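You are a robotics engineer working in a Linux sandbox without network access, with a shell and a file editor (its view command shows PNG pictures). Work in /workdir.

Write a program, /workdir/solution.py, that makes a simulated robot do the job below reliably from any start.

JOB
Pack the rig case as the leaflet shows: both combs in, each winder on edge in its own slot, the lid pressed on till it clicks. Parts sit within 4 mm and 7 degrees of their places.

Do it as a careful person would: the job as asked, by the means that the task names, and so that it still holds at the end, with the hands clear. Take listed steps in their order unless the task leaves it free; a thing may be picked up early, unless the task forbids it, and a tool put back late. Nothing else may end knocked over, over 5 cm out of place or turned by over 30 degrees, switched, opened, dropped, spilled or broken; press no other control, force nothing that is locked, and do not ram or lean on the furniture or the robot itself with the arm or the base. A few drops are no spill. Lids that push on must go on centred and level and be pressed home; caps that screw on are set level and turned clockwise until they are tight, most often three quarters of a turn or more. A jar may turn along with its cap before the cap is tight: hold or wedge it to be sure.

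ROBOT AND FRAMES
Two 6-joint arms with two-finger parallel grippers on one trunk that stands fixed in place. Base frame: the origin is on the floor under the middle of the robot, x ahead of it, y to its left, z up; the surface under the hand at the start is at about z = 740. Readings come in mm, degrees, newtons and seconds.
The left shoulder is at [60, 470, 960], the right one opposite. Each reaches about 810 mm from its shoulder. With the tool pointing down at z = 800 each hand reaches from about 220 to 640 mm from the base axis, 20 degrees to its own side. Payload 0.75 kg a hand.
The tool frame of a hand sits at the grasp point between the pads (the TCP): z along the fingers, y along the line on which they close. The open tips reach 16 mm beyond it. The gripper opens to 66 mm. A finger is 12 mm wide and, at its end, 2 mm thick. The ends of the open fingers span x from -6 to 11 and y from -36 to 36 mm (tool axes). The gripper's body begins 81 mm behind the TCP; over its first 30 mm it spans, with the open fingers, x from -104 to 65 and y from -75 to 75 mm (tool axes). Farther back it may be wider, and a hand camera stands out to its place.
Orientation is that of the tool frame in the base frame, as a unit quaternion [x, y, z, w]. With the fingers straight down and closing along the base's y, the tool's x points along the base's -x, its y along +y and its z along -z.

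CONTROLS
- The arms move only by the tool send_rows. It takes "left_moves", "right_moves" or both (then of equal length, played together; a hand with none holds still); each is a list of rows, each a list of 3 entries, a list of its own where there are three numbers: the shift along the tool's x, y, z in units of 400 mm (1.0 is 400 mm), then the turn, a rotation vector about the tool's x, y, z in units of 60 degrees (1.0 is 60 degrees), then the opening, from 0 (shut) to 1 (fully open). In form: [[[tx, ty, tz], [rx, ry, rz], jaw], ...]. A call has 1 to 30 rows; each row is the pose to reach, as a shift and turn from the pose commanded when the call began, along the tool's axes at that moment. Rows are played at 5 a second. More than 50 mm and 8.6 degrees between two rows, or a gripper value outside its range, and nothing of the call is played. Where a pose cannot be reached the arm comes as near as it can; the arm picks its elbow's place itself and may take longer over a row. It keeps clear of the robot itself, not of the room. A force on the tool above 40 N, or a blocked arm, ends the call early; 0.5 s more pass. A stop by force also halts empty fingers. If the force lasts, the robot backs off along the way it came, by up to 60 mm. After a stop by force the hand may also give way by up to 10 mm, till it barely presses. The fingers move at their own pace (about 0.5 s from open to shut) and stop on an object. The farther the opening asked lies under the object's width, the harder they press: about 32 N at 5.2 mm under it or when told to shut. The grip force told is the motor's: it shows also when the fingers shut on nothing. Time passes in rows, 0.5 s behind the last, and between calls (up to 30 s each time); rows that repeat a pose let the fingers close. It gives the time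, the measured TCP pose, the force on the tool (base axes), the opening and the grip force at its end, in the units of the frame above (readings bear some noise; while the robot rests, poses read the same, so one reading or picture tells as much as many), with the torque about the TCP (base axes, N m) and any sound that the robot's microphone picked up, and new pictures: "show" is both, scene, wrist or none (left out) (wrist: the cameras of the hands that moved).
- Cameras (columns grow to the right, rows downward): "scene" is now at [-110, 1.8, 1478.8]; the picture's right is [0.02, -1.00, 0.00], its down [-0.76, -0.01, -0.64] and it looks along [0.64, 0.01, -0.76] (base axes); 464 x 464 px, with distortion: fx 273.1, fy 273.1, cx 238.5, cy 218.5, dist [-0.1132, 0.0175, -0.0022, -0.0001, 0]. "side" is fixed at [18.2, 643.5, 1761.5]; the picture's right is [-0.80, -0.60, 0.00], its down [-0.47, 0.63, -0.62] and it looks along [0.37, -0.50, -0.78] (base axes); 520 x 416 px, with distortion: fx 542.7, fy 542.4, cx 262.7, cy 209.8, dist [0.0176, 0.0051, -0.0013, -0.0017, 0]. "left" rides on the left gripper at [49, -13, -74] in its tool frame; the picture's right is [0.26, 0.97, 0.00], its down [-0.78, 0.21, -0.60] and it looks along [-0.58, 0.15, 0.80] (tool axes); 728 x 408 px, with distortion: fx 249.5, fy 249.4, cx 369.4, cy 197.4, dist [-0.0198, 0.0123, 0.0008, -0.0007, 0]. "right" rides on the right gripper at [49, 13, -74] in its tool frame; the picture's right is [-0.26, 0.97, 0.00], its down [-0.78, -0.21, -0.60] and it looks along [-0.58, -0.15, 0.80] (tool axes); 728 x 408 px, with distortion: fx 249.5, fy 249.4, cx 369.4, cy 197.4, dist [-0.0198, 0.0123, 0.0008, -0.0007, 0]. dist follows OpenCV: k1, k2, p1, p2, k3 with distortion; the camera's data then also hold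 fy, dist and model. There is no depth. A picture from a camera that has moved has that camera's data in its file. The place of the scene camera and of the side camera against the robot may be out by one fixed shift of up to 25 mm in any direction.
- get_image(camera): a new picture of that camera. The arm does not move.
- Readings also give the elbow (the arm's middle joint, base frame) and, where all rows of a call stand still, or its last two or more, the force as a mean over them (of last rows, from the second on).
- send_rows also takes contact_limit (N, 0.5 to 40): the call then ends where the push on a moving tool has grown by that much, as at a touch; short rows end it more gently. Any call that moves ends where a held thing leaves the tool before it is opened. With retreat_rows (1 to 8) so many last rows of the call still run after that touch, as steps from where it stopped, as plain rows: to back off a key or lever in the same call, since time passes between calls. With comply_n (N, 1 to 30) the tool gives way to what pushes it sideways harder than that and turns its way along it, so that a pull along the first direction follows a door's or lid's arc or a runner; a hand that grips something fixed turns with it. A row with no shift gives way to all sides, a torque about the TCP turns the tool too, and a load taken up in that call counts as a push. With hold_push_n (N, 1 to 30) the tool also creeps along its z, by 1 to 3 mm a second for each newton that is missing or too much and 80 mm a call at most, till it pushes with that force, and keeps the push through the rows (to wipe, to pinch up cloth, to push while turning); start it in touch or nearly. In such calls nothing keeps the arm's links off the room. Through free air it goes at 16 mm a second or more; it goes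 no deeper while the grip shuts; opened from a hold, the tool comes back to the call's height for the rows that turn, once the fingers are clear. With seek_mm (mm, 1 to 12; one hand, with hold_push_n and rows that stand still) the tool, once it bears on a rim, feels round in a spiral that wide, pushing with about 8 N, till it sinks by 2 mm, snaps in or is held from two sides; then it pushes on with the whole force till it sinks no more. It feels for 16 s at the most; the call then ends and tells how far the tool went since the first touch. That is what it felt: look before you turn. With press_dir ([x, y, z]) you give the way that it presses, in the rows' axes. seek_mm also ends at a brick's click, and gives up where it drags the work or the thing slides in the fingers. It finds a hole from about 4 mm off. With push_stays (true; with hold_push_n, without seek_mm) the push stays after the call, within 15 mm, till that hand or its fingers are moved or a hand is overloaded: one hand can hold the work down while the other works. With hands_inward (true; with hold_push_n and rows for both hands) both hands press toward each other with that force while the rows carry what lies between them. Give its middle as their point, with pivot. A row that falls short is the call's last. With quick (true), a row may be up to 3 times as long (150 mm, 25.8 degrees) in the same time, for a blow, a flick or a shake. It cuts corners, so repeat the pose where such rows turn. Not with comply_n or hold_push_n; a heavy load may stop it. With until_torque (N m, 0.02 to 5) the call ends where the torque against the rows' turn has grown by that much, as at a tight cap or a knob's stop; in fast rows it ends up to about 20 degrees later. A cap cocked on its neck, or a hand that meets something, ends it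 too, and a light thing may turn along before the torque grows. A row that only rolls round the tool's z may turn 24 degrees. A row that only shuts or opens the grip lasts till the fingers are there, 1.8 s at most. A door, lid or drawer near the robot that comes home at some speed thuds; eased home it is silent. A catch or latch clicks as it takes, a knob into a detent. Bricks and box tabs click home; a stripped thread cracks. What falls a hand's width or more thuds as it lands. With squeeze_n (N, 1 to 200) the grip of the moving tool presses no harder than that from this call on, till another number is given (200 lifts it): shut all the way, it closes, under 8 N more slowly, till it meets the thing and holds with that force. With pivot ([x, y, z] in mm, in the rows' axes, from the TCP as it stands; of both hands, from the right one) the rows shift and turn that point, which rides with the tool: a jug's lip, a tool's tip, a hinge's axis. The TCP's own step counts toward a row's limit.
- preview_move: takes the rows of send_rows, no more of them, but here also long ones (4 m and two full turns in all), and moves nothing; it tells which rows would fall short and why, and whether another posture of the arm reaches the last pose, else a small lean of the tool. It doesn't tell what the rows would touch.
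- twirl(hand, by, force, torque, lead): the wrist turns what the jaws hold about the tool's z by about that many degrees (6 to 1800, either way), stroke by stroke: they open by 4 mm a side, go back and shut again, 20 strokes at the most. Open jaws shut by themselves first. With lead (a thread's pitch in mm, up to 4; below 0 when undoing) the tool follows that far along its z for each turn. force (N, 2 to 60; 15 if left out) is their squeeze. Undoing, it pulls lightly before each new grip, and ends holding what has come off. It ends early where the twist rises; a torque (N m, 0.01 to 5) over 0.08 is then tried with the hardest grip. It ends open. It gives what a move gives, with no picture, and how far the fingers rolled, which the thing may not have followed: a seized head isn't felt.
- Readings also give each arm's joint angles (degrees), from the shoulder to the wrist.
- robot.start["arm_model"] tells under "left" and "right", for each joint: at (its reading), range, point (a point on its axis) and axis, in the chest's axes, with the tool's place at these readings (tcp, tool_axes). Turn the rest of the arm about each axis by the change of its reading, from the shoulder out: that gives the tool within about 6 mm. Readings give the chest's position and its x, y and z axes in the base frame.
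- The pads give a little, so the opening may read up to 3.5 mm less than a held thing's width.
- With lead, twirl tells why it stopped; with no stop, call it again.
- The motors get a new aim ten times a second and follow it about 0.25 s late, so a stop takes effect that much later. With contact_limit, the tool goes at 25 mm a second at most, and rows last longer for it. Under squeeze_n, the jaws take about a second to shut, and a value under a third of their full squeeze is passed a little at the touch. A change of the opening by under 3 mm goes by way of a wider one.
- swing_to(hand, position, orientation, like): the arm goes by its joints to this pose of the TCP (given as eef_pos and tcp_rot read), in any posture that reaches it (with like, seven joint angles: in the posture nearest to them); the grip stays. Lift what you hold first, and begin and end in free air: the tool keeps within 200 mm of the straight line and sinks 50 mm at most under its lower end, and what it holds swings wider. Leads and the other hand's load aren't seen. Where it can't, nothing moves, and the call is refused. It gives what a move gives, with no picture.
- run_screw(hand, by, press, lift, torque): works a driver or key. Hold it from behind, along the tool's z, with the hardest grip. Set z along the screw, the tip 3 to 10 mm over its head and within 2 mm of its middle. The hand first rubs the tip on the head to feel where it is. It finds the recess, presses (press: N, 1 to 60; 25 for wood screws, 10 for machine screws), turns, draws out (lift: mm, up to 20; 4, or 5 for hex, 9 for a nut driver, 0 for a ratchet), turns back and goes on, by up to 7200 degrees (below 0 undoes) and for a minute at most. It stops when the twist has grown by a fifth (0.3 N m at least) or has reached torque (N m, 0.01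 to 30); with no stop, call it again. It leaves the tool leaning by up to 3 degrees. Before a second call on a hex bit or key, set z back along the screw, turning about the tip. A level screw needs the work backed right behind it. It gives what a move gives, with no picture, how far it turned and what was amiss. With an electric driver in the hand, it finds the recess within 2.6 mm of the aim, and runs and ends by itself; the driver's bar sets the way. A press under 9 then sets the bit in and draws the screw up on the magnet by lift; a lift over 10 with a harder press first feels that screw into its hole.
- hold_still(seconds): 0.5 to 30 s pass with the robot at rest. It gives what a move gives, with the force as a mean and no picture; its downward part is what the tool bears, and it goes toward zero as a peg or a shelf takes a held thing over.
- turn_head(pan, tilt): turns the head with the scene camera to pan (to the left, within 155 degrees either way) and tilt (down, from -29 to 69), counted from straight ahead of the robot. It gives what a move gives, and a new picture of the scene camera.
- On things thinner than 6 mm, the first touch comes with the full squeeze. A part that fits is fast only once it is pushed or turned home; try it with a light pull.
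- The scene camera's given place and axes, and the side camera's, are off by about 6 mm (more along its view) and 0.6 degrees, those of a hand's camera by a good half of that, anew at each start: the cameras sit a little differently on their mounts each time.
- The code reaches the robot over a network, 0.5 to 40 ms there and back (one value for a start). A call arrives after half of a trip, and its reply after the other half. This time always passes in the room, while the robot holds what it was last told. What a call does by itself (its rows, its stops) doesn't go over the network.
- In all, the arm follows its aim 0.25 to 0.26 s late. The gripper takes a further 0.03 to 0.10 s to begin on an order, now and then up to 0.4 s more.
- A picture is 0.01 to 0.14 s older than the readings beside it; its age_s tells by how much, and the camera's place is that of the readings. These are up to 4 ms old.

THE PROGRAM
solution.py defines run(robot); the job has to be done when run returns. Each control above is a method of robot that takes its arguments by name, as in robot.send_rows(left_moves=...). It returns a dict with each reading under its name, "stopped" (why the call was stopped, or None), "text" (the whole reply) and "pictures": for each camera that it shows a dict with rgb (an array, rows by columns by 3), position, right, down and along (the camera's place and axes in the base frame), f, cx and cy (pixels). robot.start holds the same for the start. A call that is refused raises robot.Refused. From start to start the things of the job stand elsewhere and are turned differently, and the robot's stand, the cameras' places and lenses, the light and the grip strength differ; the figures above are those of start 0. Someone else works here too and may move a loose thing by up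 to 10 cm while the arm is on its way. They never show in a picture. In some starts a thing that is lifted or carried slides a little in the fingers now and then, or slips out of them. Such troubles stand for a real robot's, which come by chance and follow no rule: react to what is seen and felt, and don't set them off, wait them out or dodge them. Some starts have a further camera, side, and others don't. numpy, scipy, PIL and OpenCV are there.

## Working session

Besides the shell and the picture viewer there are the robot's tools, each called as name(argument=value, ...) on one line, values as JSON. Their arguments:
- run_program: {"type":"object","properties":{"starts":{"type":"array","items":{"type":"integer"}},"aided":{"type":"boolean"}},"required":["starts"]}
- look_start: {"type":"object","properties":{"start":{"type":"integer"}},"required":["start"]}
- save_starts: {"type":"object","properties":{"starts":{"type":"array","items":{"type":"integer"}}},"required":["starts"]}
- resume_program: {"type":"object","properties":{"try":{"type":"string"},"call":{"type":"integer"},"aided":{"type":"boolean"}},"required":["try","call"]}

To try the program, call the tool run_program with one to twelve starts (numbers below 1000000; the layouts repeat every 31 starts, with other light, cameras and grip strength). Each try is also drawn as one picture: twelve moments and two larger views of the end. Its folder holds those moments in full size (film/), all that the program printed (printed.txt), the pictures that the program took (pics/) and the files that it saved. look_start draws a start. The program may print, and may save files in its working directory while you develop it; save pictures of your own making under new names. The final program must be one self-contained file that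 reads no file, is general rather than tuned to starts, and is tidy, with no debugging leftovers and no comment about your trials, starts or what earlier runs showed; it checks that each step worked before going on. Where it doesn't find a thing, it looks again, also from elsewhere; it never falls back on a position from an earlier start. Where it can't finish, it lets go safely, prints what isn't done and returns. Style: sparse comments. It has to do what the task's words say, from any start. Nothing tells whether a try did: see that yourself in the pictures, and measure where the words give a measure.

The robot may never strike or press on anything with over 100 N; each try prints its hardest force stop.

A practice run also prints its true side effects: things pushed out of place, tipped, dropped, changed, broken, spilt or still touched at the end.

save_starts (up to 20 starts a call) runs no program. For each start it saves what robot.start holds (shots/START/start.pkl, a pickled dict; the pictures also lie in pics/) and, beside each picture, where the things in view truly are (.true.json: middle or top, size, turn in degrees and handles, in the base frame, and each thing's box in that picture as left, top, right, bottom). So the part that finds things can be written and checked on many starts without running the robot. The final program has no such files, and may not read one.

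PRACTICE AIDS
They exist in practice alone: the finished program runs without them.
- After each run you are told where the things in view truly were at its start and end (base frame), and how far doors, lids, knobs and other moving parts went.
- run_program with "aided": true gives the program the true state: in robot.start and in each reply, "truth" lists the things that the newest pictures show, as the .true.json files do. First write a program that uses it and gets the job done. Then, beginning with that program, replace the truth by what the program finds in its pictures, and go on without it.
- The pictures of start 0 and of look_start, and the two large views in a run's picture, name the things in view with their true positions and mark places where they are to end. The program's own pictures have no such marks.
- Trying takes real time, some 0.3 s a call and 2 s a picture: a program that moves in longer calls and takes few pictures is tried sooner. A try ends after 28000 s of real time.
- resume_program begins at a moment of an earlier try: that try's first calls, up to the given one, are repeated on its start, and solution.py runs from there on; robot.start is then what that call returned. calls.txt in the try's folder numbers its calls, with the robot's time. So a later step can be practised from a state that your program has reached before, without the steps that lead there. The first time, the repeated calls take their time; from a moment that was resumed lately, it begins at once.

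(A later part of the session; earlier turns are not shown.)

```bash
cd /workdir && cat src/d_kit.py src/e_arm.py src/f_cell.py
```

```text
# ---------------------------------------------------------------- the kit

COLOURS = ('red', 'orange', 'yellow', 'green', 'blue')
TABLE_HEIGHT = 740.
TABLE_EDGE = -225.
BOARD_THICKNESS = 12.
BAY = {'long': 45.65, 'short': -68.85}
SLOT_PITCH = 26.
CASE_FLOOR, CASE_FLANGE, CASE_RIM = 4., 18., 24.
COMB_BASE = 3.
PLAY = np.array([1.3, 1.4, .15, .08 * DEG, .08 * DEG, .6 * DEG])
RIMS = {'comb': (20, 12), 'long': (17, 14), 'short': (14,), 'lid': (6,)}
SHEET = Shape([box((0, 2), (-210, 210), (0, 297), 'paper')], 2.)
SHEET_LEAN = pose(4 * EZ) @ turn(EY, 29)
STRIPES = {'long': (-134, -61), 'short': (-187, -143)}
FIRST_STRIPE, STRIPE_PITCH = 35., 15.4


def board_shape():
    """The board with its racks and stops; its origin lies under the middle of the case."""
    boxes = [box((TABLE_EDGE, 700), (-650, 750), (-40, -BOARD_THICKNESS), 'table'),
             box((-185, 135), (-390, 390), (-.4, 0), 'board'),
             box((-184.9, 134.9), (-389.9, 389.9), (-BOARD_THICKNESS, -.4), 'block')]
    for s in SIDES:
        boxes += [box((-25 + s * 155.3, -25 + s * 154.1), (-385.3, 385.3), (-.1, .02), 'line'),
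                  box((-180.3, 130.3), (s * 385.3, s * 384.1), (-.1, .02), 'line'),
                  box((-44.8, 44.8), (s * 116.6, s * 124.5), (0, 7.7), 'block')]
        boxes += [box((s * 73.5, s * 81.4), (y - 19.9, y + 19.9), (0, 7.7), 'block') for y in (-80, 80)]
        boxes += [box((x + 46 * k + s * 6.2, x + 46 * k + s * 13.7), (y - 21.8, y + 21.8), (0, 7.7), 'block')
                  for k in range(5) for x, y in ((-125, 312.5), (-91, 190.2))]
    return Shape(boxes)


def case_shape():
    boxes = [box((-70, 70), (-113, 113), (0, CASE_FLOOR), 'mat'), box((-71, 71), (-25, -22), (0, 20), 'case')]
    for s in SIDES:
        boxes += [box((s * 72.3, s * 70), (-115.2, 115.2), (0, CASE_RIM), 'case'),
                  box((-72.3, 72.3), (s * 115.2, s * 113), (0, CASE_RIM), 'case'),
                  box((s * 76.45, s * 71), (-119.5, 119.5), (15, 17.7), 'case'),
                  box((-76.45, 76.45), (s * 119.5, s * 114), (15, 17.7), 'case')]
        boxes += [box((s * 70, s * 64.05), (y + t * 15.5, y + t * 18.5), (1, 15.9), 'rib')
                  for t in SIDES for y in BAY.values()]
    return Shape(boxes)


def winder_shape(half, colour):
    rails = [box((-half, half), (-4.45, 4.45), (s * 15, s * 6.8), colour) for s in SIDES]
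    return Shape(rails + [box((3.3 - half, half - 3.3), (-4.45, 4.45), (-6.8, 6.8), colour)], 1.)


def comb_shape():
    ends = [-69.4] + [k * SLOT_PITCH + s * 5.55 for k in range(-2, 3) for s in SIDES] + [69.4]
    teeth = [box(ends[i:i + 2], (-14.85, 14.85), (-5.6, 8.2), 'comb') for i in range(0, 12, 2)]
    return Shape(teeth + [box((-69.4, 69.4), (-14.85, 14.85), (-8.5, -5.6), 'comb')], 1.)


def lid_shape():
    boxes = [box((s * 43.9, s * 34.7), (-4.5, 4.5), (-1.5, 15.5), 'blue') for s in SIDES]
    boxes += [box((-44.5, 44.5), (-5.75, 5.75), (15.5, 23.2), 'blue'),
              box((-119.8, 119.8), (-76.5, 76.5), (-25, -1.5), 'pane')]
    for s in SIDES:
        boxes += [box((-117.3, 117.3), (s * 74.05, s * 74), (-25, -5), 'pane'),
                  box((s * 117.35, s * 117.3), (-74, 74), (-25, -5), 'pane')]
    return Shape(boxes, 1.)


def leaflet_shape():
    """Steps that cover the leaning leaflet; the origin is the middle of its foot."""
    return Shape([box((12 * k, 200), (-212, 212), (0, 24 * (k + 1)), 'paper') for k in range(11)], 50.)


class Thing:
    """A loose part: x runs along it, z is up when it stands as it is packed."""

    def __init__(self, kind, colour):
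        self.kind, self.colour = kind, colour
        self.winder = kind in BAY
        self.name = f'{kind} {colour} winder' if self.winder else kind
        if self.winder:
            self.shape = winder_shape(64.64 if kind == 'long' else 41.2, colour)
        else:
            self.shape = {'comb': comb_shape, 'lid': lid_shape, 'case': case_shape}[kind]()
        self.half = -self.shape.extent[0]
        self.handle = self.shape.hi[2] if kind == 'lid' else self.half
        self.hull = lattice(*self.shape.extent, (8, 12, 50))
        painted = self.shape.paint == PAINT[colour]
        self.patch = lattice(self.shape.lo[painted].min(0), self.shape.hi[painted].max(0))
        self.pose = self.base = self.seat = None
        self.packed = False

    @property
    def body(self):
        return self.shape, self.pose

    @property
    def home(self):
        return self.base.pose @ self.seat if self.base else np.eye(4)

    @property
    def foot(self):
        return apply(self.pose, -self.half[2] * np.sign(self.pose[2, 2]) * EZ)

    def face(self, up=EZ):
        """Which long face looks most toward `up`, in quarter turns about x from the top."""
        return int(np.argmax([(self.pose @ turn(EX, 90 * k))[:3, 2] @ up for k in range(4)]))

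    def likes(self, T):
        """The poses in which the part looks as it does at T."""
        turns = [np.eye(4), turn(EZ, 180)] + [turn(EX, 180), turn(EY, 180)] * self.winder
        return T @ np.array(turns)

    def check_seat(self):
        """Notes and tells whether the part was last seen in its place."""
        self.packed = False
        if self.pose is not None and self.base.pose is not None:
            self.pose = min(self.likes(self.pose), key=lambda like: apart(like, self.home)[1])
            mm, degrees = ([2.6, 3.6, 3.5], 4.5) if self.winder else (2.5, 2)
            self.packed = norm(gap(self.home, self.pose)[:3] / mm) < 1 and apart(self.pose, self.home)[1] < degrees
        return self.packed


class Terrain:
    """A height map of bodies, one cell a millimetre."""

    CORNER, CELLS = np.array([-320, -620]), np.array([760, 1240])

    def __init__(self, bodies):
        heights = np.full(self.CELLS, -BOARD_THICKNESS, np.float32)
        boxes = [apply(T, lattice(lo, hi)) for shape, T in bodies for lo, hi in zip(shape.lo, shape.hi)]
        for corners in sorted(boxes, key=lambda c: c[:, 2].max()):
            hull = cv2.convexHull(np.round(corners[:, :2] - self.CORNER)[:, ::-1].astype(np.int32))
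            cv2.fillConvexPoly(heights, hull, corners[:, 2].max())
        self.maps = {0: heights}

    def height(self, points, radius=0):
        if radius not in self.maps:
            self.maps[radius] = cv2.dilate(self.maps[0], disc(radius))
        cells = np.clip(points[..., :2] - self.CORNER + .5, 0, self.CELLS - 1).astype(int)
        return self.maps[radius][cells[..., 0], cells[..., 1]]

    def depth(self, points, radius, above=0.):
        """How deep the points reach into the terrain, were it wider by `radius` and higher by `above`."""
        return np.maximum((self.height(points, radius) + above - points[..., 2]).max(-1), 0)

    def crowding(self, tools, width):
        """A cost for each tool pose that grows as the hand comes close to things."""
        fingers, housing = apply(tools, finger_points(width)), apply(tools, HOUSING_POINTS)
        return (4 * self.depth(fingers, 1) + .3 * np.minimum(self.depth(fingers, 4), 8)
                + 4 * self.depth(housing, 8, 6) + .15 * np.minimum(self.depth(housing, 16, 16), 20))


# ---------------------------------------------------------------- an arm

class Setback(Exception):
    """A step did not work; the part has to be looked at and tried anew."""


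class Arm:
    """One arm: its readings, its last command, and a running estimate of where its tool truly is.

    The estimate's state is a shift (3), joint offsets (6), a twist of the tool (6) and a local rest (6)."""

    BODY_FRONT = 162.
    LOCAL = spread(.7, .15)
    JITTER = spread(.15, .05)
    SAG = np.array([0, 0, .25, 0, .05, 0]) * DEG
    FRICTION = np.array([.13, 1.3, .38, .14, .24, .22]) * DEG
    BOUNDS = np.array([[-120, -60, 26, -115, 13, -170], [120, 69, 160, 115, 120, 170]]) * DEG
    COMFORT = np.array([[-100, -40, 48, -85, 28, -160], [100, 61, 140, 85, 108, 160]]) * DEG

    def __init__(self, start, name):
        self.name = name
        self.side = 1 if name == 'left' else -1
        self.kin = Kinematics(start['arm_model'][name], np.array(start['chest position'], float))
        self.read(start)
        self.aim, self.jaw, self.in_step = self.q.copy(), WIDE, False
        self.way = np.zeros(6)
        self.trim = np.zeros((2, 6))
        self.stand = np.eye(4)
        self.forget()
        self.mount = self.told_mount = inv(self.kin.forward(self.q)) @ View(start['pictures'][name]).pose
        self.mount_share, self.calibrated = 0., False
        self.load = self.grip = self.source = None
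        self.mishaps = []

    def forget(self):
        deviations = np.r_[[15, 15, 5], np.array([1, .8, 1, 2, 2, 2]) * DEG, [.5] * 3, [.25 * DEG] * 3, np.zeros(6)]
        self.state, self.cov, self.anchor = np.zeros(21), np.diag(deviations ** 2), self.q.copy()
        self.cov[15:, 15:] = self.LOCAL

    def read(self, reply):
        q = self.kin.angles(reply[self.name + '_joint angles'])
        told = pose(reply[self.name + '_eef_pos'], Rotation.from_quat(reply[self.name + '_tcp_rot']).as_matrix())
        J, rounding = self.kin.jacobian(q), (.04 * DEG) ** 2
        rest = gap(self.kin.forward(q), told)
        self.q = q + rounding * J.T @ np.linalg.solve(rounding * J @ J.T + spread(.07, .05), rest)
        self.width = reply[self.name + '_grip_width']
        self.force = np.array(reply[self.name + '_ft_force'])

    def memory(self, q):
        return np.exp(-norm((q - self.anchor) * [1, 1, 1, .5, .5, .3]) / (120 * DEG))

    def tool_at(self, q):
        x = self.state
        T = self.stand @ self.kin.forward(q + x[3:9]) @ pose(x[9:12], rot(x[12:15]))
        return nudged(shifted(T, x[:3]), x[15:] * self.memory(q))

    @property
    def tool(self):
        return self.tool_at(self.q)

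    def rough_joints(self, tools):
        x = self.state
        return self.kin.inverse(inv(self.stand) @ pose(-x[:3]) @ tools @ inv(pose(x[9:12], rot(x[12:15])))) - x[3:9]

    def joints(self, tool):
        """The readings at which the tool truly has this pose."""
        q = self.rough_joints(tool)
        if not np.isnan(q).any():
            q = self.rough_joints(nudged(tool, -self.state[15:] * self.memory(q)))
        if not ((q > self.BOUNDS[0] - 6 * DEG) & (q < self.BOUNDS[1] + 4 * DEG)).all():
            raise Setback('out of reach')
        return q

    def strain(self, tools):
        """A cost for each tool pose: near the ends of the arm's range, the robot's body, or an earlier mishap."""
        q = self.rough_joints(tools)
        used = np.nan_to_num((q[..., None, :] - self.COMFORT) / (self.BOUNDS - self.COMFORT), nan=2).clip(0)
        room = apply(inv(self.stand) @ tools, HAND_CORNERS)[..., 0].min(-1) - self.BODY_FRONT
        cost = np.where(used < 1, 4 * used ** 2, np.inf).sum((-1, -2))
        cost += np.where(room > 0, 10 * (1 - room / 20).clip(0) ** 2, np.inf)
        return cost + sum(3 * np.exp(-(norm(np.nan_to_num(q) - mishap) / (20 * DEG)) ** 2) for mishap in self.mishaps)

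    def leanings(self, point):
        """Frames at a point, turned all round and leaning more and more toward this arm."""
        sideways = unit(np.cross(point - apply(self.stand, self.kin.shoulder), EZ))
        return np.array([pose(point) @ turn(sideways, lean) @ turn(EZ, yaw)
                         for lean in range(0, 61, 10) for yaw in range(0, 360, 20)])

    def camera_prior(self, doubt):
        """Brings the estimate to the present posture; gives the camera's pose, its sensitivity and its covariance."""
        keep = self.memory(self.q)
        fade = np.r_[np.ones(15), np.full(6, keep)]
        self.state, self.cov, self.anchor = self.state * fade, self.cov * np.outer(fade, fade), self.q.copy()
        self.cov[15:, 15:] += (1 - keep ** 2 + doubt) * self.LOCAL
        tool, J = self.tool, self.kin.jacobian(self.q + self.state[3:9])
        camera = tool @ self.mount
        L = lever(camera[:3, 3] - tool[:3, 3])
        H = L @ np.c_[np.eye(6, 3), twice(self.stand) @ J, twice(tool), np.eye(6)]
        return camera, H, H @ self.cov @ H.T + L @ self.JITTER @ L.T

    def absorb(self, H, prior, fit):
        """Takes in a fit of the camera against the fixed scene."""
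        blend = self.cov @ H.T @ np.linalg.inv(np.eye(6) + fit.info @ prior)
        self.state = self.state - blend @ fit.pull
        cov = self.cov - blend @ fit.info @ H @ self.cov
        self.cov = (cov + cov.T) / 2

    def find_mount(self, view):
        """Places the camera on the hand by the outline of the fingers, if this picture shows it best so far."""
        view.pose = self.told_mount
        fit = view.fit(finger_edges(self.width).moved, view.pose[:3, 3], spread([2.8, 2.8, 4.8], .25, view.pose))
        if fit.share > max(self.mount_share, .6):
            mount = inv(fit.motion) @ view.pose
            if norm(gap(mount, self.mount)) > 1:
                self.forget()
            self.mount, self.mount_share = mount, fit.share

    def lag(self, q, way):
        """How far the joints rest from their command after last turning `way` (-1 to 1 each)."""
        lag = self.SAG - way * self.FRICTION + (1 - way) / 2 * self.trim[0] + (1 + way) / 2 * self.trim[1]
        reach = self.kin.upper * np.sin(q[1] + self.kin.bend) + self.kin.fore * np.sin(q[1] + q[2])
        lag[1] += .003 * DEG * reach
        return lag

    def astray(self, aim):
        """Whether the joints rest farther from a command than sag, friction and the push on the tool explain."""
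        excess = (abs(self.q - aim - self.lag(self.q, np.zeros(6))) - self.FRICTION).clip(0)
        return norm(excess) > (3 + .1 * abs(self.force[2])) * DEG

    def aims(self, path):
        """Commands, a row each, that make the readings follow a path in spite of sag and friction."""
        aims, before = [self.aim], self.q
        for q in path:
            self.way = np.clip(self.way + (q - before) / (self.FRICTION * .04 + .015 * DEG), -1, 1)
            aim = np.clip(q - self.lag(q, self.way), *(self.kin.limits + [.3 * DEG, -.3 * DEG]).T)
            aims += list(np.linspace(aims[-1], aim, int(self.strides(aims[-1], aim)) + 2)[1:])
            before = q
        return aims[1:]

    def shift_for(self, offset, point):
        """The shift of the command that moves a point of the hand by `offset`, given the joints' play."""
        J, offset = self.kin.jacobian(self.aim), offset @ self.stand[:3, :3]
        effect = (lever((point - self.tool[:3, 3]) @ self.stand[:3, :3]) @ J)[:3]
        extra = lattice((-4, -4, -4), (4, 4, 2), (.25, .25, 1))
        lead = self.way * self.FRICTION + (offset + extra) @ np.linalg.inv(J)[:, :3].T
        miss = (lead - np.clip(lead, -self.FRICTION, self.FRICTION)) @ effect.T - offset
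        return offset + extra[np.argmin(miss ** 2 @ [1, 1, .15] + extra ** 2 @ [.015, .015, .03])]

    def learn_lag(self, before, gain):
        turned = (self.q - before) * self.way
        surprise = np.clip(self.q - self.aim - self.lag(self.q, self.way), -.6 * DEG, .6 * DEG)
        for j in np.flatnonzero((abs(self.way) > .8) & (turned > -.05 * DEG)):
            k = int(self.way[j] > 0)
            self.trim[k, j] = np.clip(self.trim[k, j] + gain * surprise[j], -DEG, DEG)

    def rows(self, aims):
        start = inv(self.kin.forward(self.aim))
        steps = [start @ self.kin.forward(q) for q in aims]
        return [[np.round(T[:3, 3] / 400, 7).tolist(), np.round(rotvec(T) / (60 * DEG), 7).tolist(), self.jaw / WIDE]
                for T in steps]

    def strides(self, a, b):
        """The length of a move between two postures, in longest rows."""
        twist = self.kin.jacobian((a + b) / 2) @ (b - a)
        return max(norm(twist[:3]) / 48, norm(twist[3:]) / (8.3 * DEG), abs(b - a).max() / (12 * DEG))

    def paced(self, postures, pace):
        """A path from here through the postures at up to `pace` strides a row, easing in and out."""
        postures = np.array([self.q, *postures])
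        marks = np.cumsum([0] + [self.strides(a, b) + 1e-6 for a, b in zip(postures, postures[1:])])
        count = np.arange(1, marks[-1] / pace + 3)
        speed = np.minimum(np.minimum(count, count[::-1]) / 3, 1)
        at = np.cumsum(speed) / speed.sum() * marks[-1]
        return list(np.transpose([np.interp(at, marks, joint) for joint in postures.T]))

    def line(self, start, end):
        twist = gap(start, end)
        steps = int(norm(twist[:3]) / 6 + norm(twist[3:]) / (3 * DEG)) + 1
        return [self.joints(nudged(start, twist * (k + 1) / steps)) for k in range(steps)]

    def outline(self):
        """Points of the hand and of its load, in the tool's frame."""
        load = [apply(self.grip, self.load.hull)] if self.load else []
        return np.vstack([finger_points(self.width), HOUSING_POINTS, *load])


# ---------------------------------------------------------------- moving and looking

class Cell:
    """The robot and what it knows of the table, in the frame of the board."""

    PARK = np.array([0, 0, 88, 0, 75, 0]) * DEG

    def __init__(self, robot):
        self.robot = robot
        self.arms = [Arm(robot.start, name) for name in ('left', 'right')]
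        self.board, self.case = (board_shape(), np.eye(4)), Thing('case', 'case')
        self.case.pose = np.eye(4)
        self.leaflet = (leaflet_shape(), pose((160, 0, -BOARD_THICKNESS)))
        self.combs = [Thing('comb', 'comb') for _ in BAY]
        self.winders = [Thing(kind, colour) for kind in BAY for colour in COLOURS]
        self.lid = Thing('lid', 'blue')
        self.things = self.combs + self.winders + [self.lid]
        self.parked = set()
        self.clicked = False

    def other(self, arm):
        return self.arms[arm is self.arms[0]]

    def bodies(self, *without):
        return [self.board] + [t.body for t in [self.case] + self.things if t.pose is not None and t not in without]

    def terrain(self, *without):
        return Terrain(self.bodies(*without, *(arm.load for arm in self.arms)) + [self.leaflet])

    def call(self, control, **arguments):
        try:
            reply = control(**arguments)
        except self.robot.Refused as refusal:
            raise Setback(str(refusal)) from refusal
        self.clicked |= any(sound in str(reply.get('heard')) for sound in ('snap', 'click'))
        for arm in self.arms:
            arm.read(reply)
            if arm.load:
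                arm.load.pose = arm.tool @ arm.grip
        return reply

    def conclude(self, arm, reply, aim):
        trouble = reply['stopped'] or arm.astray(aim) and 'the arm fell short'
        arm.aim = arm.q.copy() if trouble else aim
        arm.in_step &= not trouble
        for hand in self.arms:
            if hand.load and hand.width < 4:
                hand.load.pose = None
                hand.load, trouble = None, 'slipped out of the fingers'
        if trouble:
            raise Setback(trouble)

    def swing(self, arm, q):
        """Moves by an absolute order, after which the commanded pose is known exactly."""
        T, arm.way = arm.kin.forward(q), np.sign(q - arm.q)
        reply = self.call(self.robot.swing_to, hand=arm.name, position=T[:3, 3].tolist(),
                          orientation=Rotation.from_matrix(T[:3, :3]).as_quat().tolist())
        arm.in_step = True
        self.conclude(arm, reply, q)

    def play(self, arm, aims, **options):
        for chunk in np.array_split(aims, (len(aims) + 20) // 21):
            reply = self.call(self.robot.send_rows, **{arm.name + '_moves': arm.rows(chunk)}, **options)
            self.conclude(arm, reply, chunk[-1])
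        return reply

    def move(self, arm, postures, pace=.8):
        before = arm.q
        self.play(arm, arm.aims(arm.paced(postures, pace)))
        arm.learn_lag(before, .25)

    def glide(self, arm, *tools, pace=.25):
        """Moves the tool through these poses along straight lines."""
        self.move(arm, [q for a, b in zip((arm.tool, *tools), tools) for q in arm.line(a, b)], pace)

    def shift(self, arm, shifts):
        """Shifts the command without turning it; the arm follows such rows more exactly."""
        aim, q, start = arm.aim, arm.q, arm.kin.forward(arm.aim)
        aims = arm.kin.inverse(np.array([shifted(start, offset) for offset in shifts]))
        if not (aims[:, 1] < arm.kin.limits[1, 1]).all():
            raise Setback('out of reach')
        self.play(arm, aims)
        asked, turned = arm.aim - aim, arm.q - q
        arm.way = np.clip(arm.way + (asked - turned) / arm.FRICTION + turned * (asked * turned > 0) / (.1 * DEG), -1, 1)

    def nudge(self, arm, offset, point):
        rows = int(np.clip(norm(offset) / 2, 2, 10))
        self.shift(arm, np.linspace(0, arm.shift_for(np.asarray(offset), point), rows + 1)[1:])

    def roll(self, arm, angle):
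        """Turns the last joint alone, taking up its play."""
        play, arm.way[5] = (np.sign(angle) - arm.way[5]) * arm.FRICTION[5], np.sign(angle)
        self.play(arm, [arm.aim + np.eye(6)[5] * (angle + play)])

    def wiggle(self, arm, radius, sink):
        phase = np.arange(1, 21) / 20
        size = radius * np.minimum(phase / .75, (1 - phase) / .25)
        self.shift(arm, np.c_[size * np.cos(21 * phase), size * np.sin(21 * phase), -sink * phase])

    def set_jaw(self, arm, width):
        arm.jaw = float(np.clip(width, 0, WIDE))
        self.play(arm, [arm.aim])

    def withdraw(self, arm, height=45):
        """Draws the open fingers up in their own plane."""
        across = arm.tool[:3, 1]
        self.glide(arm, shifted(arm.tool, height * unit(EZ - across * across[2])), pace=.3)

    def travel(self, arm, goal):
        """Moves by the joints to a posture, on the flattest arc that clears the table's things."""
        if not arm.in_step:
            self.swing(arm, arm.q - np.array([0, 4, 0, 0, 0, 0]) * DEG)
        terrain, outline = self.terrain(), arm.outline()
        share = np.linspace(0, 1, int(np.clip(2 * arm.strides(arm.q, goal), 4, 24)))[:, None]
        arcs = []
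        for height in (0, 2, 5, 9, 14, 20):
            bump = np.sin(np.pi * share).clip(0) ** .7 * height * DEG * np.array([0, -1.5, 1, 0, .3, 0])
            path = arm.q + share * (goal - arm.q) + bump
            depth = terrain.depth(apply(np.array([arm.tool_at(q) for q in path]), outline), 16, 20)
            arcs.append((10 * (depth - np.interp(share[:, 0], (0, 1), depth[[0, -1]])).max() + height, path))
        self.move(arm, cheapest(arcs)[1][1:])

    def park(self, arm):
        if arm not in self.parked:
            self.travel(arm, np.r_[self.PARK[:5], np.clip(arm.q[5], -2, 2)])
            self.parked.add(arm)

    def transit(self, arm, tool):
        """Brings the tool over the table; the other arm makes way unless it holds something."""
        goal = arm.joints(tool)
        if not self.other(arm).load:
            self.park(self.other(arm))
        self.parked.discard(arm)
        self.travel(arm, goal)

    def inspect(self, target, distance, arms, spent=(), toward=EZ):
        """Looks at a point from as near `toward` as is handy, and from none of the places `spent`."""
        terrain, options = self.terrain(), []
        for arm in arms:
            eyes = arm.leanings(target) @ pose(distance * EZ)
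            tools = eyes @ DOWN @ turn(EY, 16) @ pose(-arm.mount[:3, 3])
            way = np.nan_to_num(abs(arm.rough_joints(tools) - arm.q)).max(1)
            cost = arm.strain(tools) + 16 * (1 - eyes[:, :3, 2] @ toward) + way / 2 + (arm in self.parked)
            cost += terrain.depth(apply(tools, arm.outline()), 16, 30)
            cost += sum(4 * np.exp(-(norm(eyes[:, :3, 3] - place) / 60) ** 2) for place in spent)
            options.append((cost.min(), arm, tools[cost.argmin()]))
        cost, arm, tool = cheapest(options)
        if cost > 40:
            raise Setback('no view of that place')
        arm.jaw = WIDE
        self.transit(arm, tool)
        return self.look(arm)

    def look(self, arm):
        """Takes a picture with the hand's camera and corrects the arm's estimate by it."""
        view = View(self.play(arm, [arm.aim], show='wrist')['pictures'][arm.name])
        if not arm.calibrated:
            arm.find_mount(view)
        view.pose = arm.tool @ arm.mount
        for hand in self.arms:
            for hull in finger_hulls(hand.width) + list(HAND_CORNERS.reshape(-1, 8, 3)) * (hand is not arm):
                view.hide(apply(hand.tool, hull))
        fixed, loose = self.bodies()[:2], self.bodies()[2:]
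        for doubt in (0, 30):
            view.pose, H, prior = arm.camera_prior(doubt)
            fit = view.locate(fixed, loose, prior, wide=np.trace(prior) > 6)
            view.located = fit.share > .55 and fit.matched > 40
            if view.located:
                arm.absorb(H, prior, fit)
                break
        view.pose = arm.tool @ arm.mount
        if arm.load:
            arm.load.pose = arm.tool @ arm.grip
        return view

    def follow(self, view, thing, cov, rivals=(), least=.5):
        """Corrects a part's pose by a picture, also trying the poses `rivals`; tells whether the part was there."""
        others = self.bodies(thing)

        def best(fit, poses):
            return max([fit] + [view.track((thing.shape, T), others, cov) for T in poses],
                       key=lambda rival: rival.evidence * (1.2 if rival is fit else 1))

        fit = best(view.track(thing.body, others, cov), rivals)
        if thing.colour in COLOURS:
            offset, unexplained = view.slide(thing, fit.pose, others)
            if unexplained > 15:
                return False
            if norm(offset) > 3:
                fit = view.track((thing.shape, fit.pose @ pose(offset)), others, cov)
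        elif thing.kind == 'comb' and not thing.packed and all(thing is not arm.load for arm in self.arms):
            if fit.share < .85 and view.sees(apply(fit.pose, thing.patch)).mean() > .7:
                fit = best(fit, [fit.pose @ pose(side * SLOT_PITCH * EX) for side in SIDES])
        found = fit.share > least and fit.matched > 20
        if found:
            thing.pose = fit.pose
        return found

    def follow_case(self, view):
        """Corrects the case and the combs in it, within the play that their stops leave them."""
        for thing in [self.case] + [comb for comb in self.combs if comb.packed]:
            self.follow(view, thing, np.diag((.6 * PLAY) ** 2))
            thing.pose = nudged(thing.home, np.clip(gap(thing.home, thing.pose), -PLAY, PLAY))

    def confirm(self, view, thing):
        """Tells whether a picture shows the part right down in its place."""
        play = ([2, .7, .2], [.5, .3, 1]) if thing.winder else ([.6, .6, .2], [.1, .1, .4])
        fit = view.track((thing.shape, thing.home), self.bodies(thing), spread(*play, thing.home))
        note('confirm %s %d %.2f' % (thing.name, fit.matched, fit.share))
        if fit.share > .7 and fit.matched > 30:
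            thing.pose = fit.pose
            return thing.check_seat()
        return False

    def follow_load(self, arm, view, rivals=()):
        L = lever(arm.load.pose[:3, 3] - apply(arm.tool, PAD))
        for scale, least in ((1, .5), (9, .6), (1, .33)):
            if self.follow(view, arm.load, scale * L @ spread([2, .3, 2], [.8, 3, 1], arm.tool) @ L.T, rivals, least):
                arm.grip = inv(arm.tool) @ arm.load.pose
                return
        raise Setback('not seen in the hand')
```

```bash
cd /workdir && cat src/i_pack.py src/j_run.py
```

```text
# ---------------------------------------------------------------- picking and placing

def approach(cell, thing, giver=None):
    """Brings a hand over the part and looks, until the part is seen to lie as planned."""
    for round_ in range(4):
        plan, before = plan_move(cell, thing, giver), thing.pose
        normal = (thing.pose @ turn(EX, 90 * plan.face))[:3, 2]
        plan.arm.jaw = 2 * girth(thing, plan.face)[0] + 30 if giver else WIDE
        cell.transit(plan.arm, shifted(thing.pose @ plan.grasp, HOVER * normal))
        view = cell.look(plan.arm)
        righted = [thing.pose @ turn(EX, 180)] * (thing.kind == 'comb' and plan.face == 2)
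        if not cell.follow(view, thing, spread([4, 4, 2], [2.5, 2.5, 4]), righted):
            thing.pose = thing.pose if giver else None
            raise Setback('not where it was')
        if not (round_ or giver) and strike_missing(cell, Chart(view), thing):
            take_stock(cell)
        elif max(apart(before, thing.pose)) < 6:
            return plan
    raise Setback('does not lie still')


def drag(cell, thing, plan):
    arm, tool, offset = plan.arm, thing.pose @ plan.grasp, gap(thing.pose, plan.goal)[:3]
    offset += 2 * unit(offset * [1, 1, 0])
    cell.set_jaw(arm, 0)
    cell.glide(arm, shifted(tool, 12 * EZ), pace=.2)
    cell.glide(arm, *(shifted(tool, way) for way in (-10 * EZ, offset - 10 * EZ, offset + 50 * EZ)), pace=.12)
    unmoved = [thing.pose @ turn(EX, roll) for roll in (-18, 0, 18)]
    thing.pose, arm.jaw = plan.goal, WIDE
    if not cell.follow(cell.look(arm), thing, spread([6, 6, 2], [3, 3, 6]), unmoved):
        thing.pose = None
        raise Setback('did not slide as meant')
    note('dragged', thing, plan.goal)


def pick(cell, thing, plan, giver=None):
    """Takes the part from where it lies, or from the other hand."""
    arm, width, terrain = plan.arm, 2 * girth(thing, plan.face)[0], cell.terrain(thing)
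    normal, tool = (thing.pose @ turn(EX, 90 * plan.face))[:3, 2], thing.pose @ plan.grasp
    openings = np.minimum(plan.span + np.array([16, 13, 10, 7]), WIDE)
    arm.jaw = min(openings, key=lambda opening: terrain.crowding(tool, opening) - opening / 4)
    cell.glide(arm, shifted(tool, 20 * normal), pace=.2)
    for step, height in enumerate((12, 4, 0, 0)):
        if step == 2 and not cell.follow(cell.look(arm), thing, spread(1.5, 2)):
            raise Setback('not seen between the fingers')
        pad = apply(arm.tool, PAD)
        miss = apply(thing.pose @ plan.grasp, PAD) + height * normal - pad
        if norm(miss) > 1.2:
            cell.nudge(arm, miss, pad)
    note('grasp', thing, arm.tool @ inv(plan.grasp))
    cell.set_jaw(arm, 0)
    if not width - 5 < arm.width < plan.span + 4:
        raise Setback('the fingers missed it')
    arm.load, arm.grip, arm.source = thing, inv(plan.held), giver.source if giver else thing.pose
    if giver:
        giver.load = None
        cell.set_jaw(giver, giver.width + 12)
        cell.withdraw(giver, 55)
        cell.park(giver)
    else:
        cell.glide(arm, shifted(arm.tool, (52 - apply(thing.pose, thing.hull)[:, 2].min()) * EZ), pace=.3)
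    askew = [arm.tool @ inv(nudged(plan.held, share * gap(plan.held, plan.grasp) * [0, 0, 0, 0, 1, 1]))
             for share in np.linspace(0, 1, int(apart(plan.held, plan.grasp)[1] / 7) + 1)[1:] if width > 20]
    cell.follow_load(arm, cell.look(arm), askew)
    note('held %s' % (gap(inv(arm.grip), plan.held)[3:] / DEG).round())


def observe(cell, arm, homing):
    """Corrects the load's pose and, on its way home, that of the case and of the comb that takes it."""
    view, base = cell.look(arm), arm.load.base
    if homing:
        cell.follow_case(view)
        if base is not cell.case:
            cell.follow(view, base, spread([.4, .4, .1], [.05, .05, .2]))
        cell.follow_load(arm, view)


def lower(cell, arm, goal, rims):
    """Brings the load over the pose goal() and feels it down past rims at these heights; tells if it got past."""
    thing, top, bottom = arm.load, max(rims, default=0), min(rims, default=0)
    weights, play, near = ([1, .5], 1, 7) if thing.winder else ([1, 1], .3, 3)

    def miss():
        return apply(goal() @ inv(thing.pose), thing.foot) - thing.foot

    observe(cell, arm, rims)
    cell.glide(arm, shifted(goal(), (top + 14) * EZ) @ inv(arm.grip), pace=.2)
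    note('aligned', thing, goal())
    observe(cell, arm, rims)
    held_up = wiggles = slides = 0
    for _ in range(45):
        height, yaw = -miss()[2], gap(thing.pose, goal())[5]
        blocked = held_up > 3 and arm.force[2] > 3 or held_up > 10
        note('p %.1f f %.1f w %d' % (held_up, arm.force[2], wiggles), thing, goal())
        if height < .8 or blocked and (wiggles == 3 or not rims or height < near):
            break
        if rims and abs(yaw) > play * DEG and (blocked or height > bottom):
            cell.roll(arm, .8 * yaw / arm.tool[2, 2])
        offset = miss()[:2]
        beside = norm(offset * weights) > .5
        if blocked and (slides == 3 or not beside):
            wiggles, slides, step = wiggles + 1, 0, 1 if arm.force[2] < 7 else -1
            cell.wiggle(arm, 1.5 + 1.5 * wiggles, step)
            observe(cell, arm, rims)
        elif blocked:
            slides, step = slides + 1, .5 if arm.force[2] < 7 else -1
            cell.nudge(arm, np.r_[unit(offset) * np.clip(norm(offset), .8, 2.5), -step], thing.foot)
        else:
            wary = beside and any(0 < height - rim < 5 for rim in rims)
            step = 1.5 if wary else min(3.5 if height > bottom - 2 else 5, height + .5)
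            gain = np.interp(norm(offset), (1, 4), (.55, .8))
            cell.nudge(arm, np.r_[np.clip(gain * offset, -3, 3), -step], thing.foot)
        held_up = max((1 if blocked else .85) * held_up + step - (height + miss()[2]), 0)
    return not rims or -miss()[2] < bottom - 2.5


def place(cell, arm, goal, homing):
    """Sets the load down at a pose, lets go, and looks where it came to lie."""
    thing = arm.load
    base = thing.base if homing else cell.case
    seat = inv(base.pose) @ goal
    cell.transit(arm, shifted(goal, 50 * EZ) @ inv(arm.grip))
    for _ in range(2):
        if lower(cell, arm, lambda: base.pose @ seat, RIMS[thing.kind] if homing else ()):
            break
        cell.glide(arm, shifted(goal, 45 * EZ) @ inv(arm.grip))
    else:
        raise Setback('does not go in')
    let_go(cell, arm)
    if not cell.follow(cell.look(arm), thing, spread([2, 2, 3], 3)):
        thing.pose = None
        raise Setback('not where it was set down')
    note('released', thing, goal)


def let_go(cell, arm):
    arm.load = None
    if not arm.jaw:
        cell.set_jaw(arm, arm.width + 10)
    cell.withdraw(arm)
    arm.jaw = WIDE


def pack(cell, thing):
    """Brings a part to its place, by way of the other hand or the board where one grasp will not do."""
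    for _ in range(6):
        plan = approach(cell, thing)
        if plan.purpose == 'drag':
            drag(cell, thing, plan)
            continue
        pick(cell, thing, plan)
        if plan.arm.strain(plan.goal @ inv(plan.arm.grip)) > 30 or apart(inv(plan.arm.grip), plan.held)[1] > 14:
            plan = plan._replace(purpose='aside', goal=plan_aside(cell, plan.arm))
        if plan.purpose == 'pass':
            giver = plan.arm
            cell.transit(giver, plan.goal @ inv(giver.grip))
            cell.follow_load(giver, cell.look(giver))
            plan = approach(cell, thing, giver)
            pick(cell, thing, plan, giver)
        place(cell, plan.arm, plan.goal, plan.purpose == 'home')
        if plan.purpose == 'home':
            break
    if not (thing.check_seat() or audit(cell, [thing])):
        raise Setback('does not sit right')


def recover(cell):
    """Takes the hands clear of the work, setting down on the board what they hold."""
    for arm in sorted(set(cell.arms) - cell.parked, key=lambda arm: bool(arm.load)):
        arm.mishaps.append(arm.q)
        with contextlib.suppress(Setback):
            if arm.load:
                cell.withdraw(arm, 30)
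                place(cell, arm, plan_aside(cell, arm), False)
                continue
        with contextlib.suppress(Setback):
            let_go(cell, arm)


def press_lid(cell):
    """Presses beside the handle with shut fingers until the lid clicks."""
    spot = cell.lid.pose[:3, 3] + [-22, 0, 0]
    _, arm, tool = plan_touch(cell, cell.terrain(), spot, -50 * EZ)
    cell.transit(arm, shifted(tool, 45 * EZ))
    cell.set_jaw(arm, 0)
    cell.glide(arm, shifted(tool, 14 * EZ), pace=.2)
    for _ in range(25):
        cell.shift(arm, np.outer([2, 4], -EZ))
        note('press %.1f %s' % (arm.force[2], np.round(apply(arm.tool, TIP) - spot, 1)))
        if arm.force[2] > (20 if cell.clicked else 33):
            break
    cell.withdraw(arm, 55)
    if not cell.clicked:
        raise Setback('no click')


# ---------------------------------------------------------------- the job

TRIES = 8
SURVEY = [(0, 70), (-140, 110), (-110, 290), (100, 290), (120, 110)]


def calibrate(cell, arm):
    """Looks over this arm's half of the board until it is known where its hand truly is; gives the charts."""
    for distance in (250, 220, 290):
        views = [cell.inspect(np.array([x, y * arm.side, 0.]), distance, [arm]) for x, y in SURVEY]
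        if all(view.located for view in views[-3:]) and arm.mount_share > .75:
            arm.calibrated = True
            return [Chart(view) for view in views if view.located]
        arm.forget()
    raise Setback(f'the {arm.name} hand cannot make out the board')


def give_seats(cell, order):
    for comb, (kind, y) in zip(cell.combs, BAY.items()):
        comb.base, comb.seat = cell.case, pose((0, y, CASE_FLOOR + comb.half[2]))
        for winder in cell.winders:
            if winder.kind == kind:
                x, z = (order[kind].index(winder.colour) - 2) * SLOT_PITCH, COMB_BASE - comb.half[2] + winder.half[2]
                winder.base, winder.seat = comb, pose((x, 0, z)) @ turn(EZ, 90)
    cell.lid.base, cell.lid.seat = cell.case, pose((CASE_FLANGE + cell.lid.half[2]) * EZ) @ turn(EZ, 90)


def prepare(cell):
    for arm in cell.arms:
        cell.swing(arm, cell.PARK)
        cell.parked.add(arm)
    chart, stand = overview(cell)
    charts = [chart]
    find_leaflet(cell, chart)
    for arm in cell.arms:
        arm.stand = stand
        charts += calibrate(cell, arm)
    give_seats(cell, read_leaflet(cell))
    take_stock(cell, charts)
    if all(comb.pose is not None for comb in cell.combs):
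        cell.combs[0].pose, cell.combs[1].pose = sorted((comb.pose for comb in cell.combs), key=lambda T: -T[1, 3])


def next_part(cell, tries):
    """The leaflet's order; within a step the far slots come first, as the hand leans over the near ones."""
    steps = ['comb', *BAY, 'lid']
    return min((thing for thing in cell.things if not thing.packed), default=cell.lid,
               key=lambda thing: (steps.index(thing.kind), tries[thing] // 3, -thing.seat[0, 3]))


def work(cell):
    tries, checked = collections.Counter(), False
    while not (cell.clicked and cell.lid.packed):
        thing = next_part(cell, tries)
        tries[thing] += 1
        if tries[thing] > TRIES:
            raise Setback(f'gave up on the {thing.name}')
        try:
            if any(part.pose is None for part in cell.things):
                take_stock(cell)
            if thing.pose is None:
                raise Setback('not found')
            if thing is cell.lid:
                checked = checked or audit(cell, cell.winders)
                if checked:
                    close_case(cell)
            elif not thing.packed and (tries[thing] == 1 or audit(cell, uppermost(cell))):
                checked = False
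                pack(cell, thing)
        except Setback as trouble:
            print(f'{thing.name}: {trouble}')
            recover(cell)


def uppermost(cell):
    """The packed parts that carry no other."""
    packed = [thing for thing in cell.things if thing.packed]
    return [thing for thing in packed if all(other.base is not thing for other in packed)]


def close_case(cell):
    if not cell.lid.check_seat():
        cell.clicked = False
        pack(cell, cell.lid)
    press_lid(cell)
    audit(cell, [cell.lid])


def run(robot):
    cell = Cell(robot)
    try:
        prepare(cell)
        work(cell)
    except Setback as trouble:
        left_out = ', '.join(thing.name for thing in cell.things if not thing.packed)
        print(f'Stopped: {trouble}. Not in place: {left_out or "nothing"}. The lid is not pressed home.')
    else:
        print('The case is packed and its lid has clicked.')
    for arm in cell.arms:
        with contextlib.suppress(Setback):
            cell.park(arm)
```

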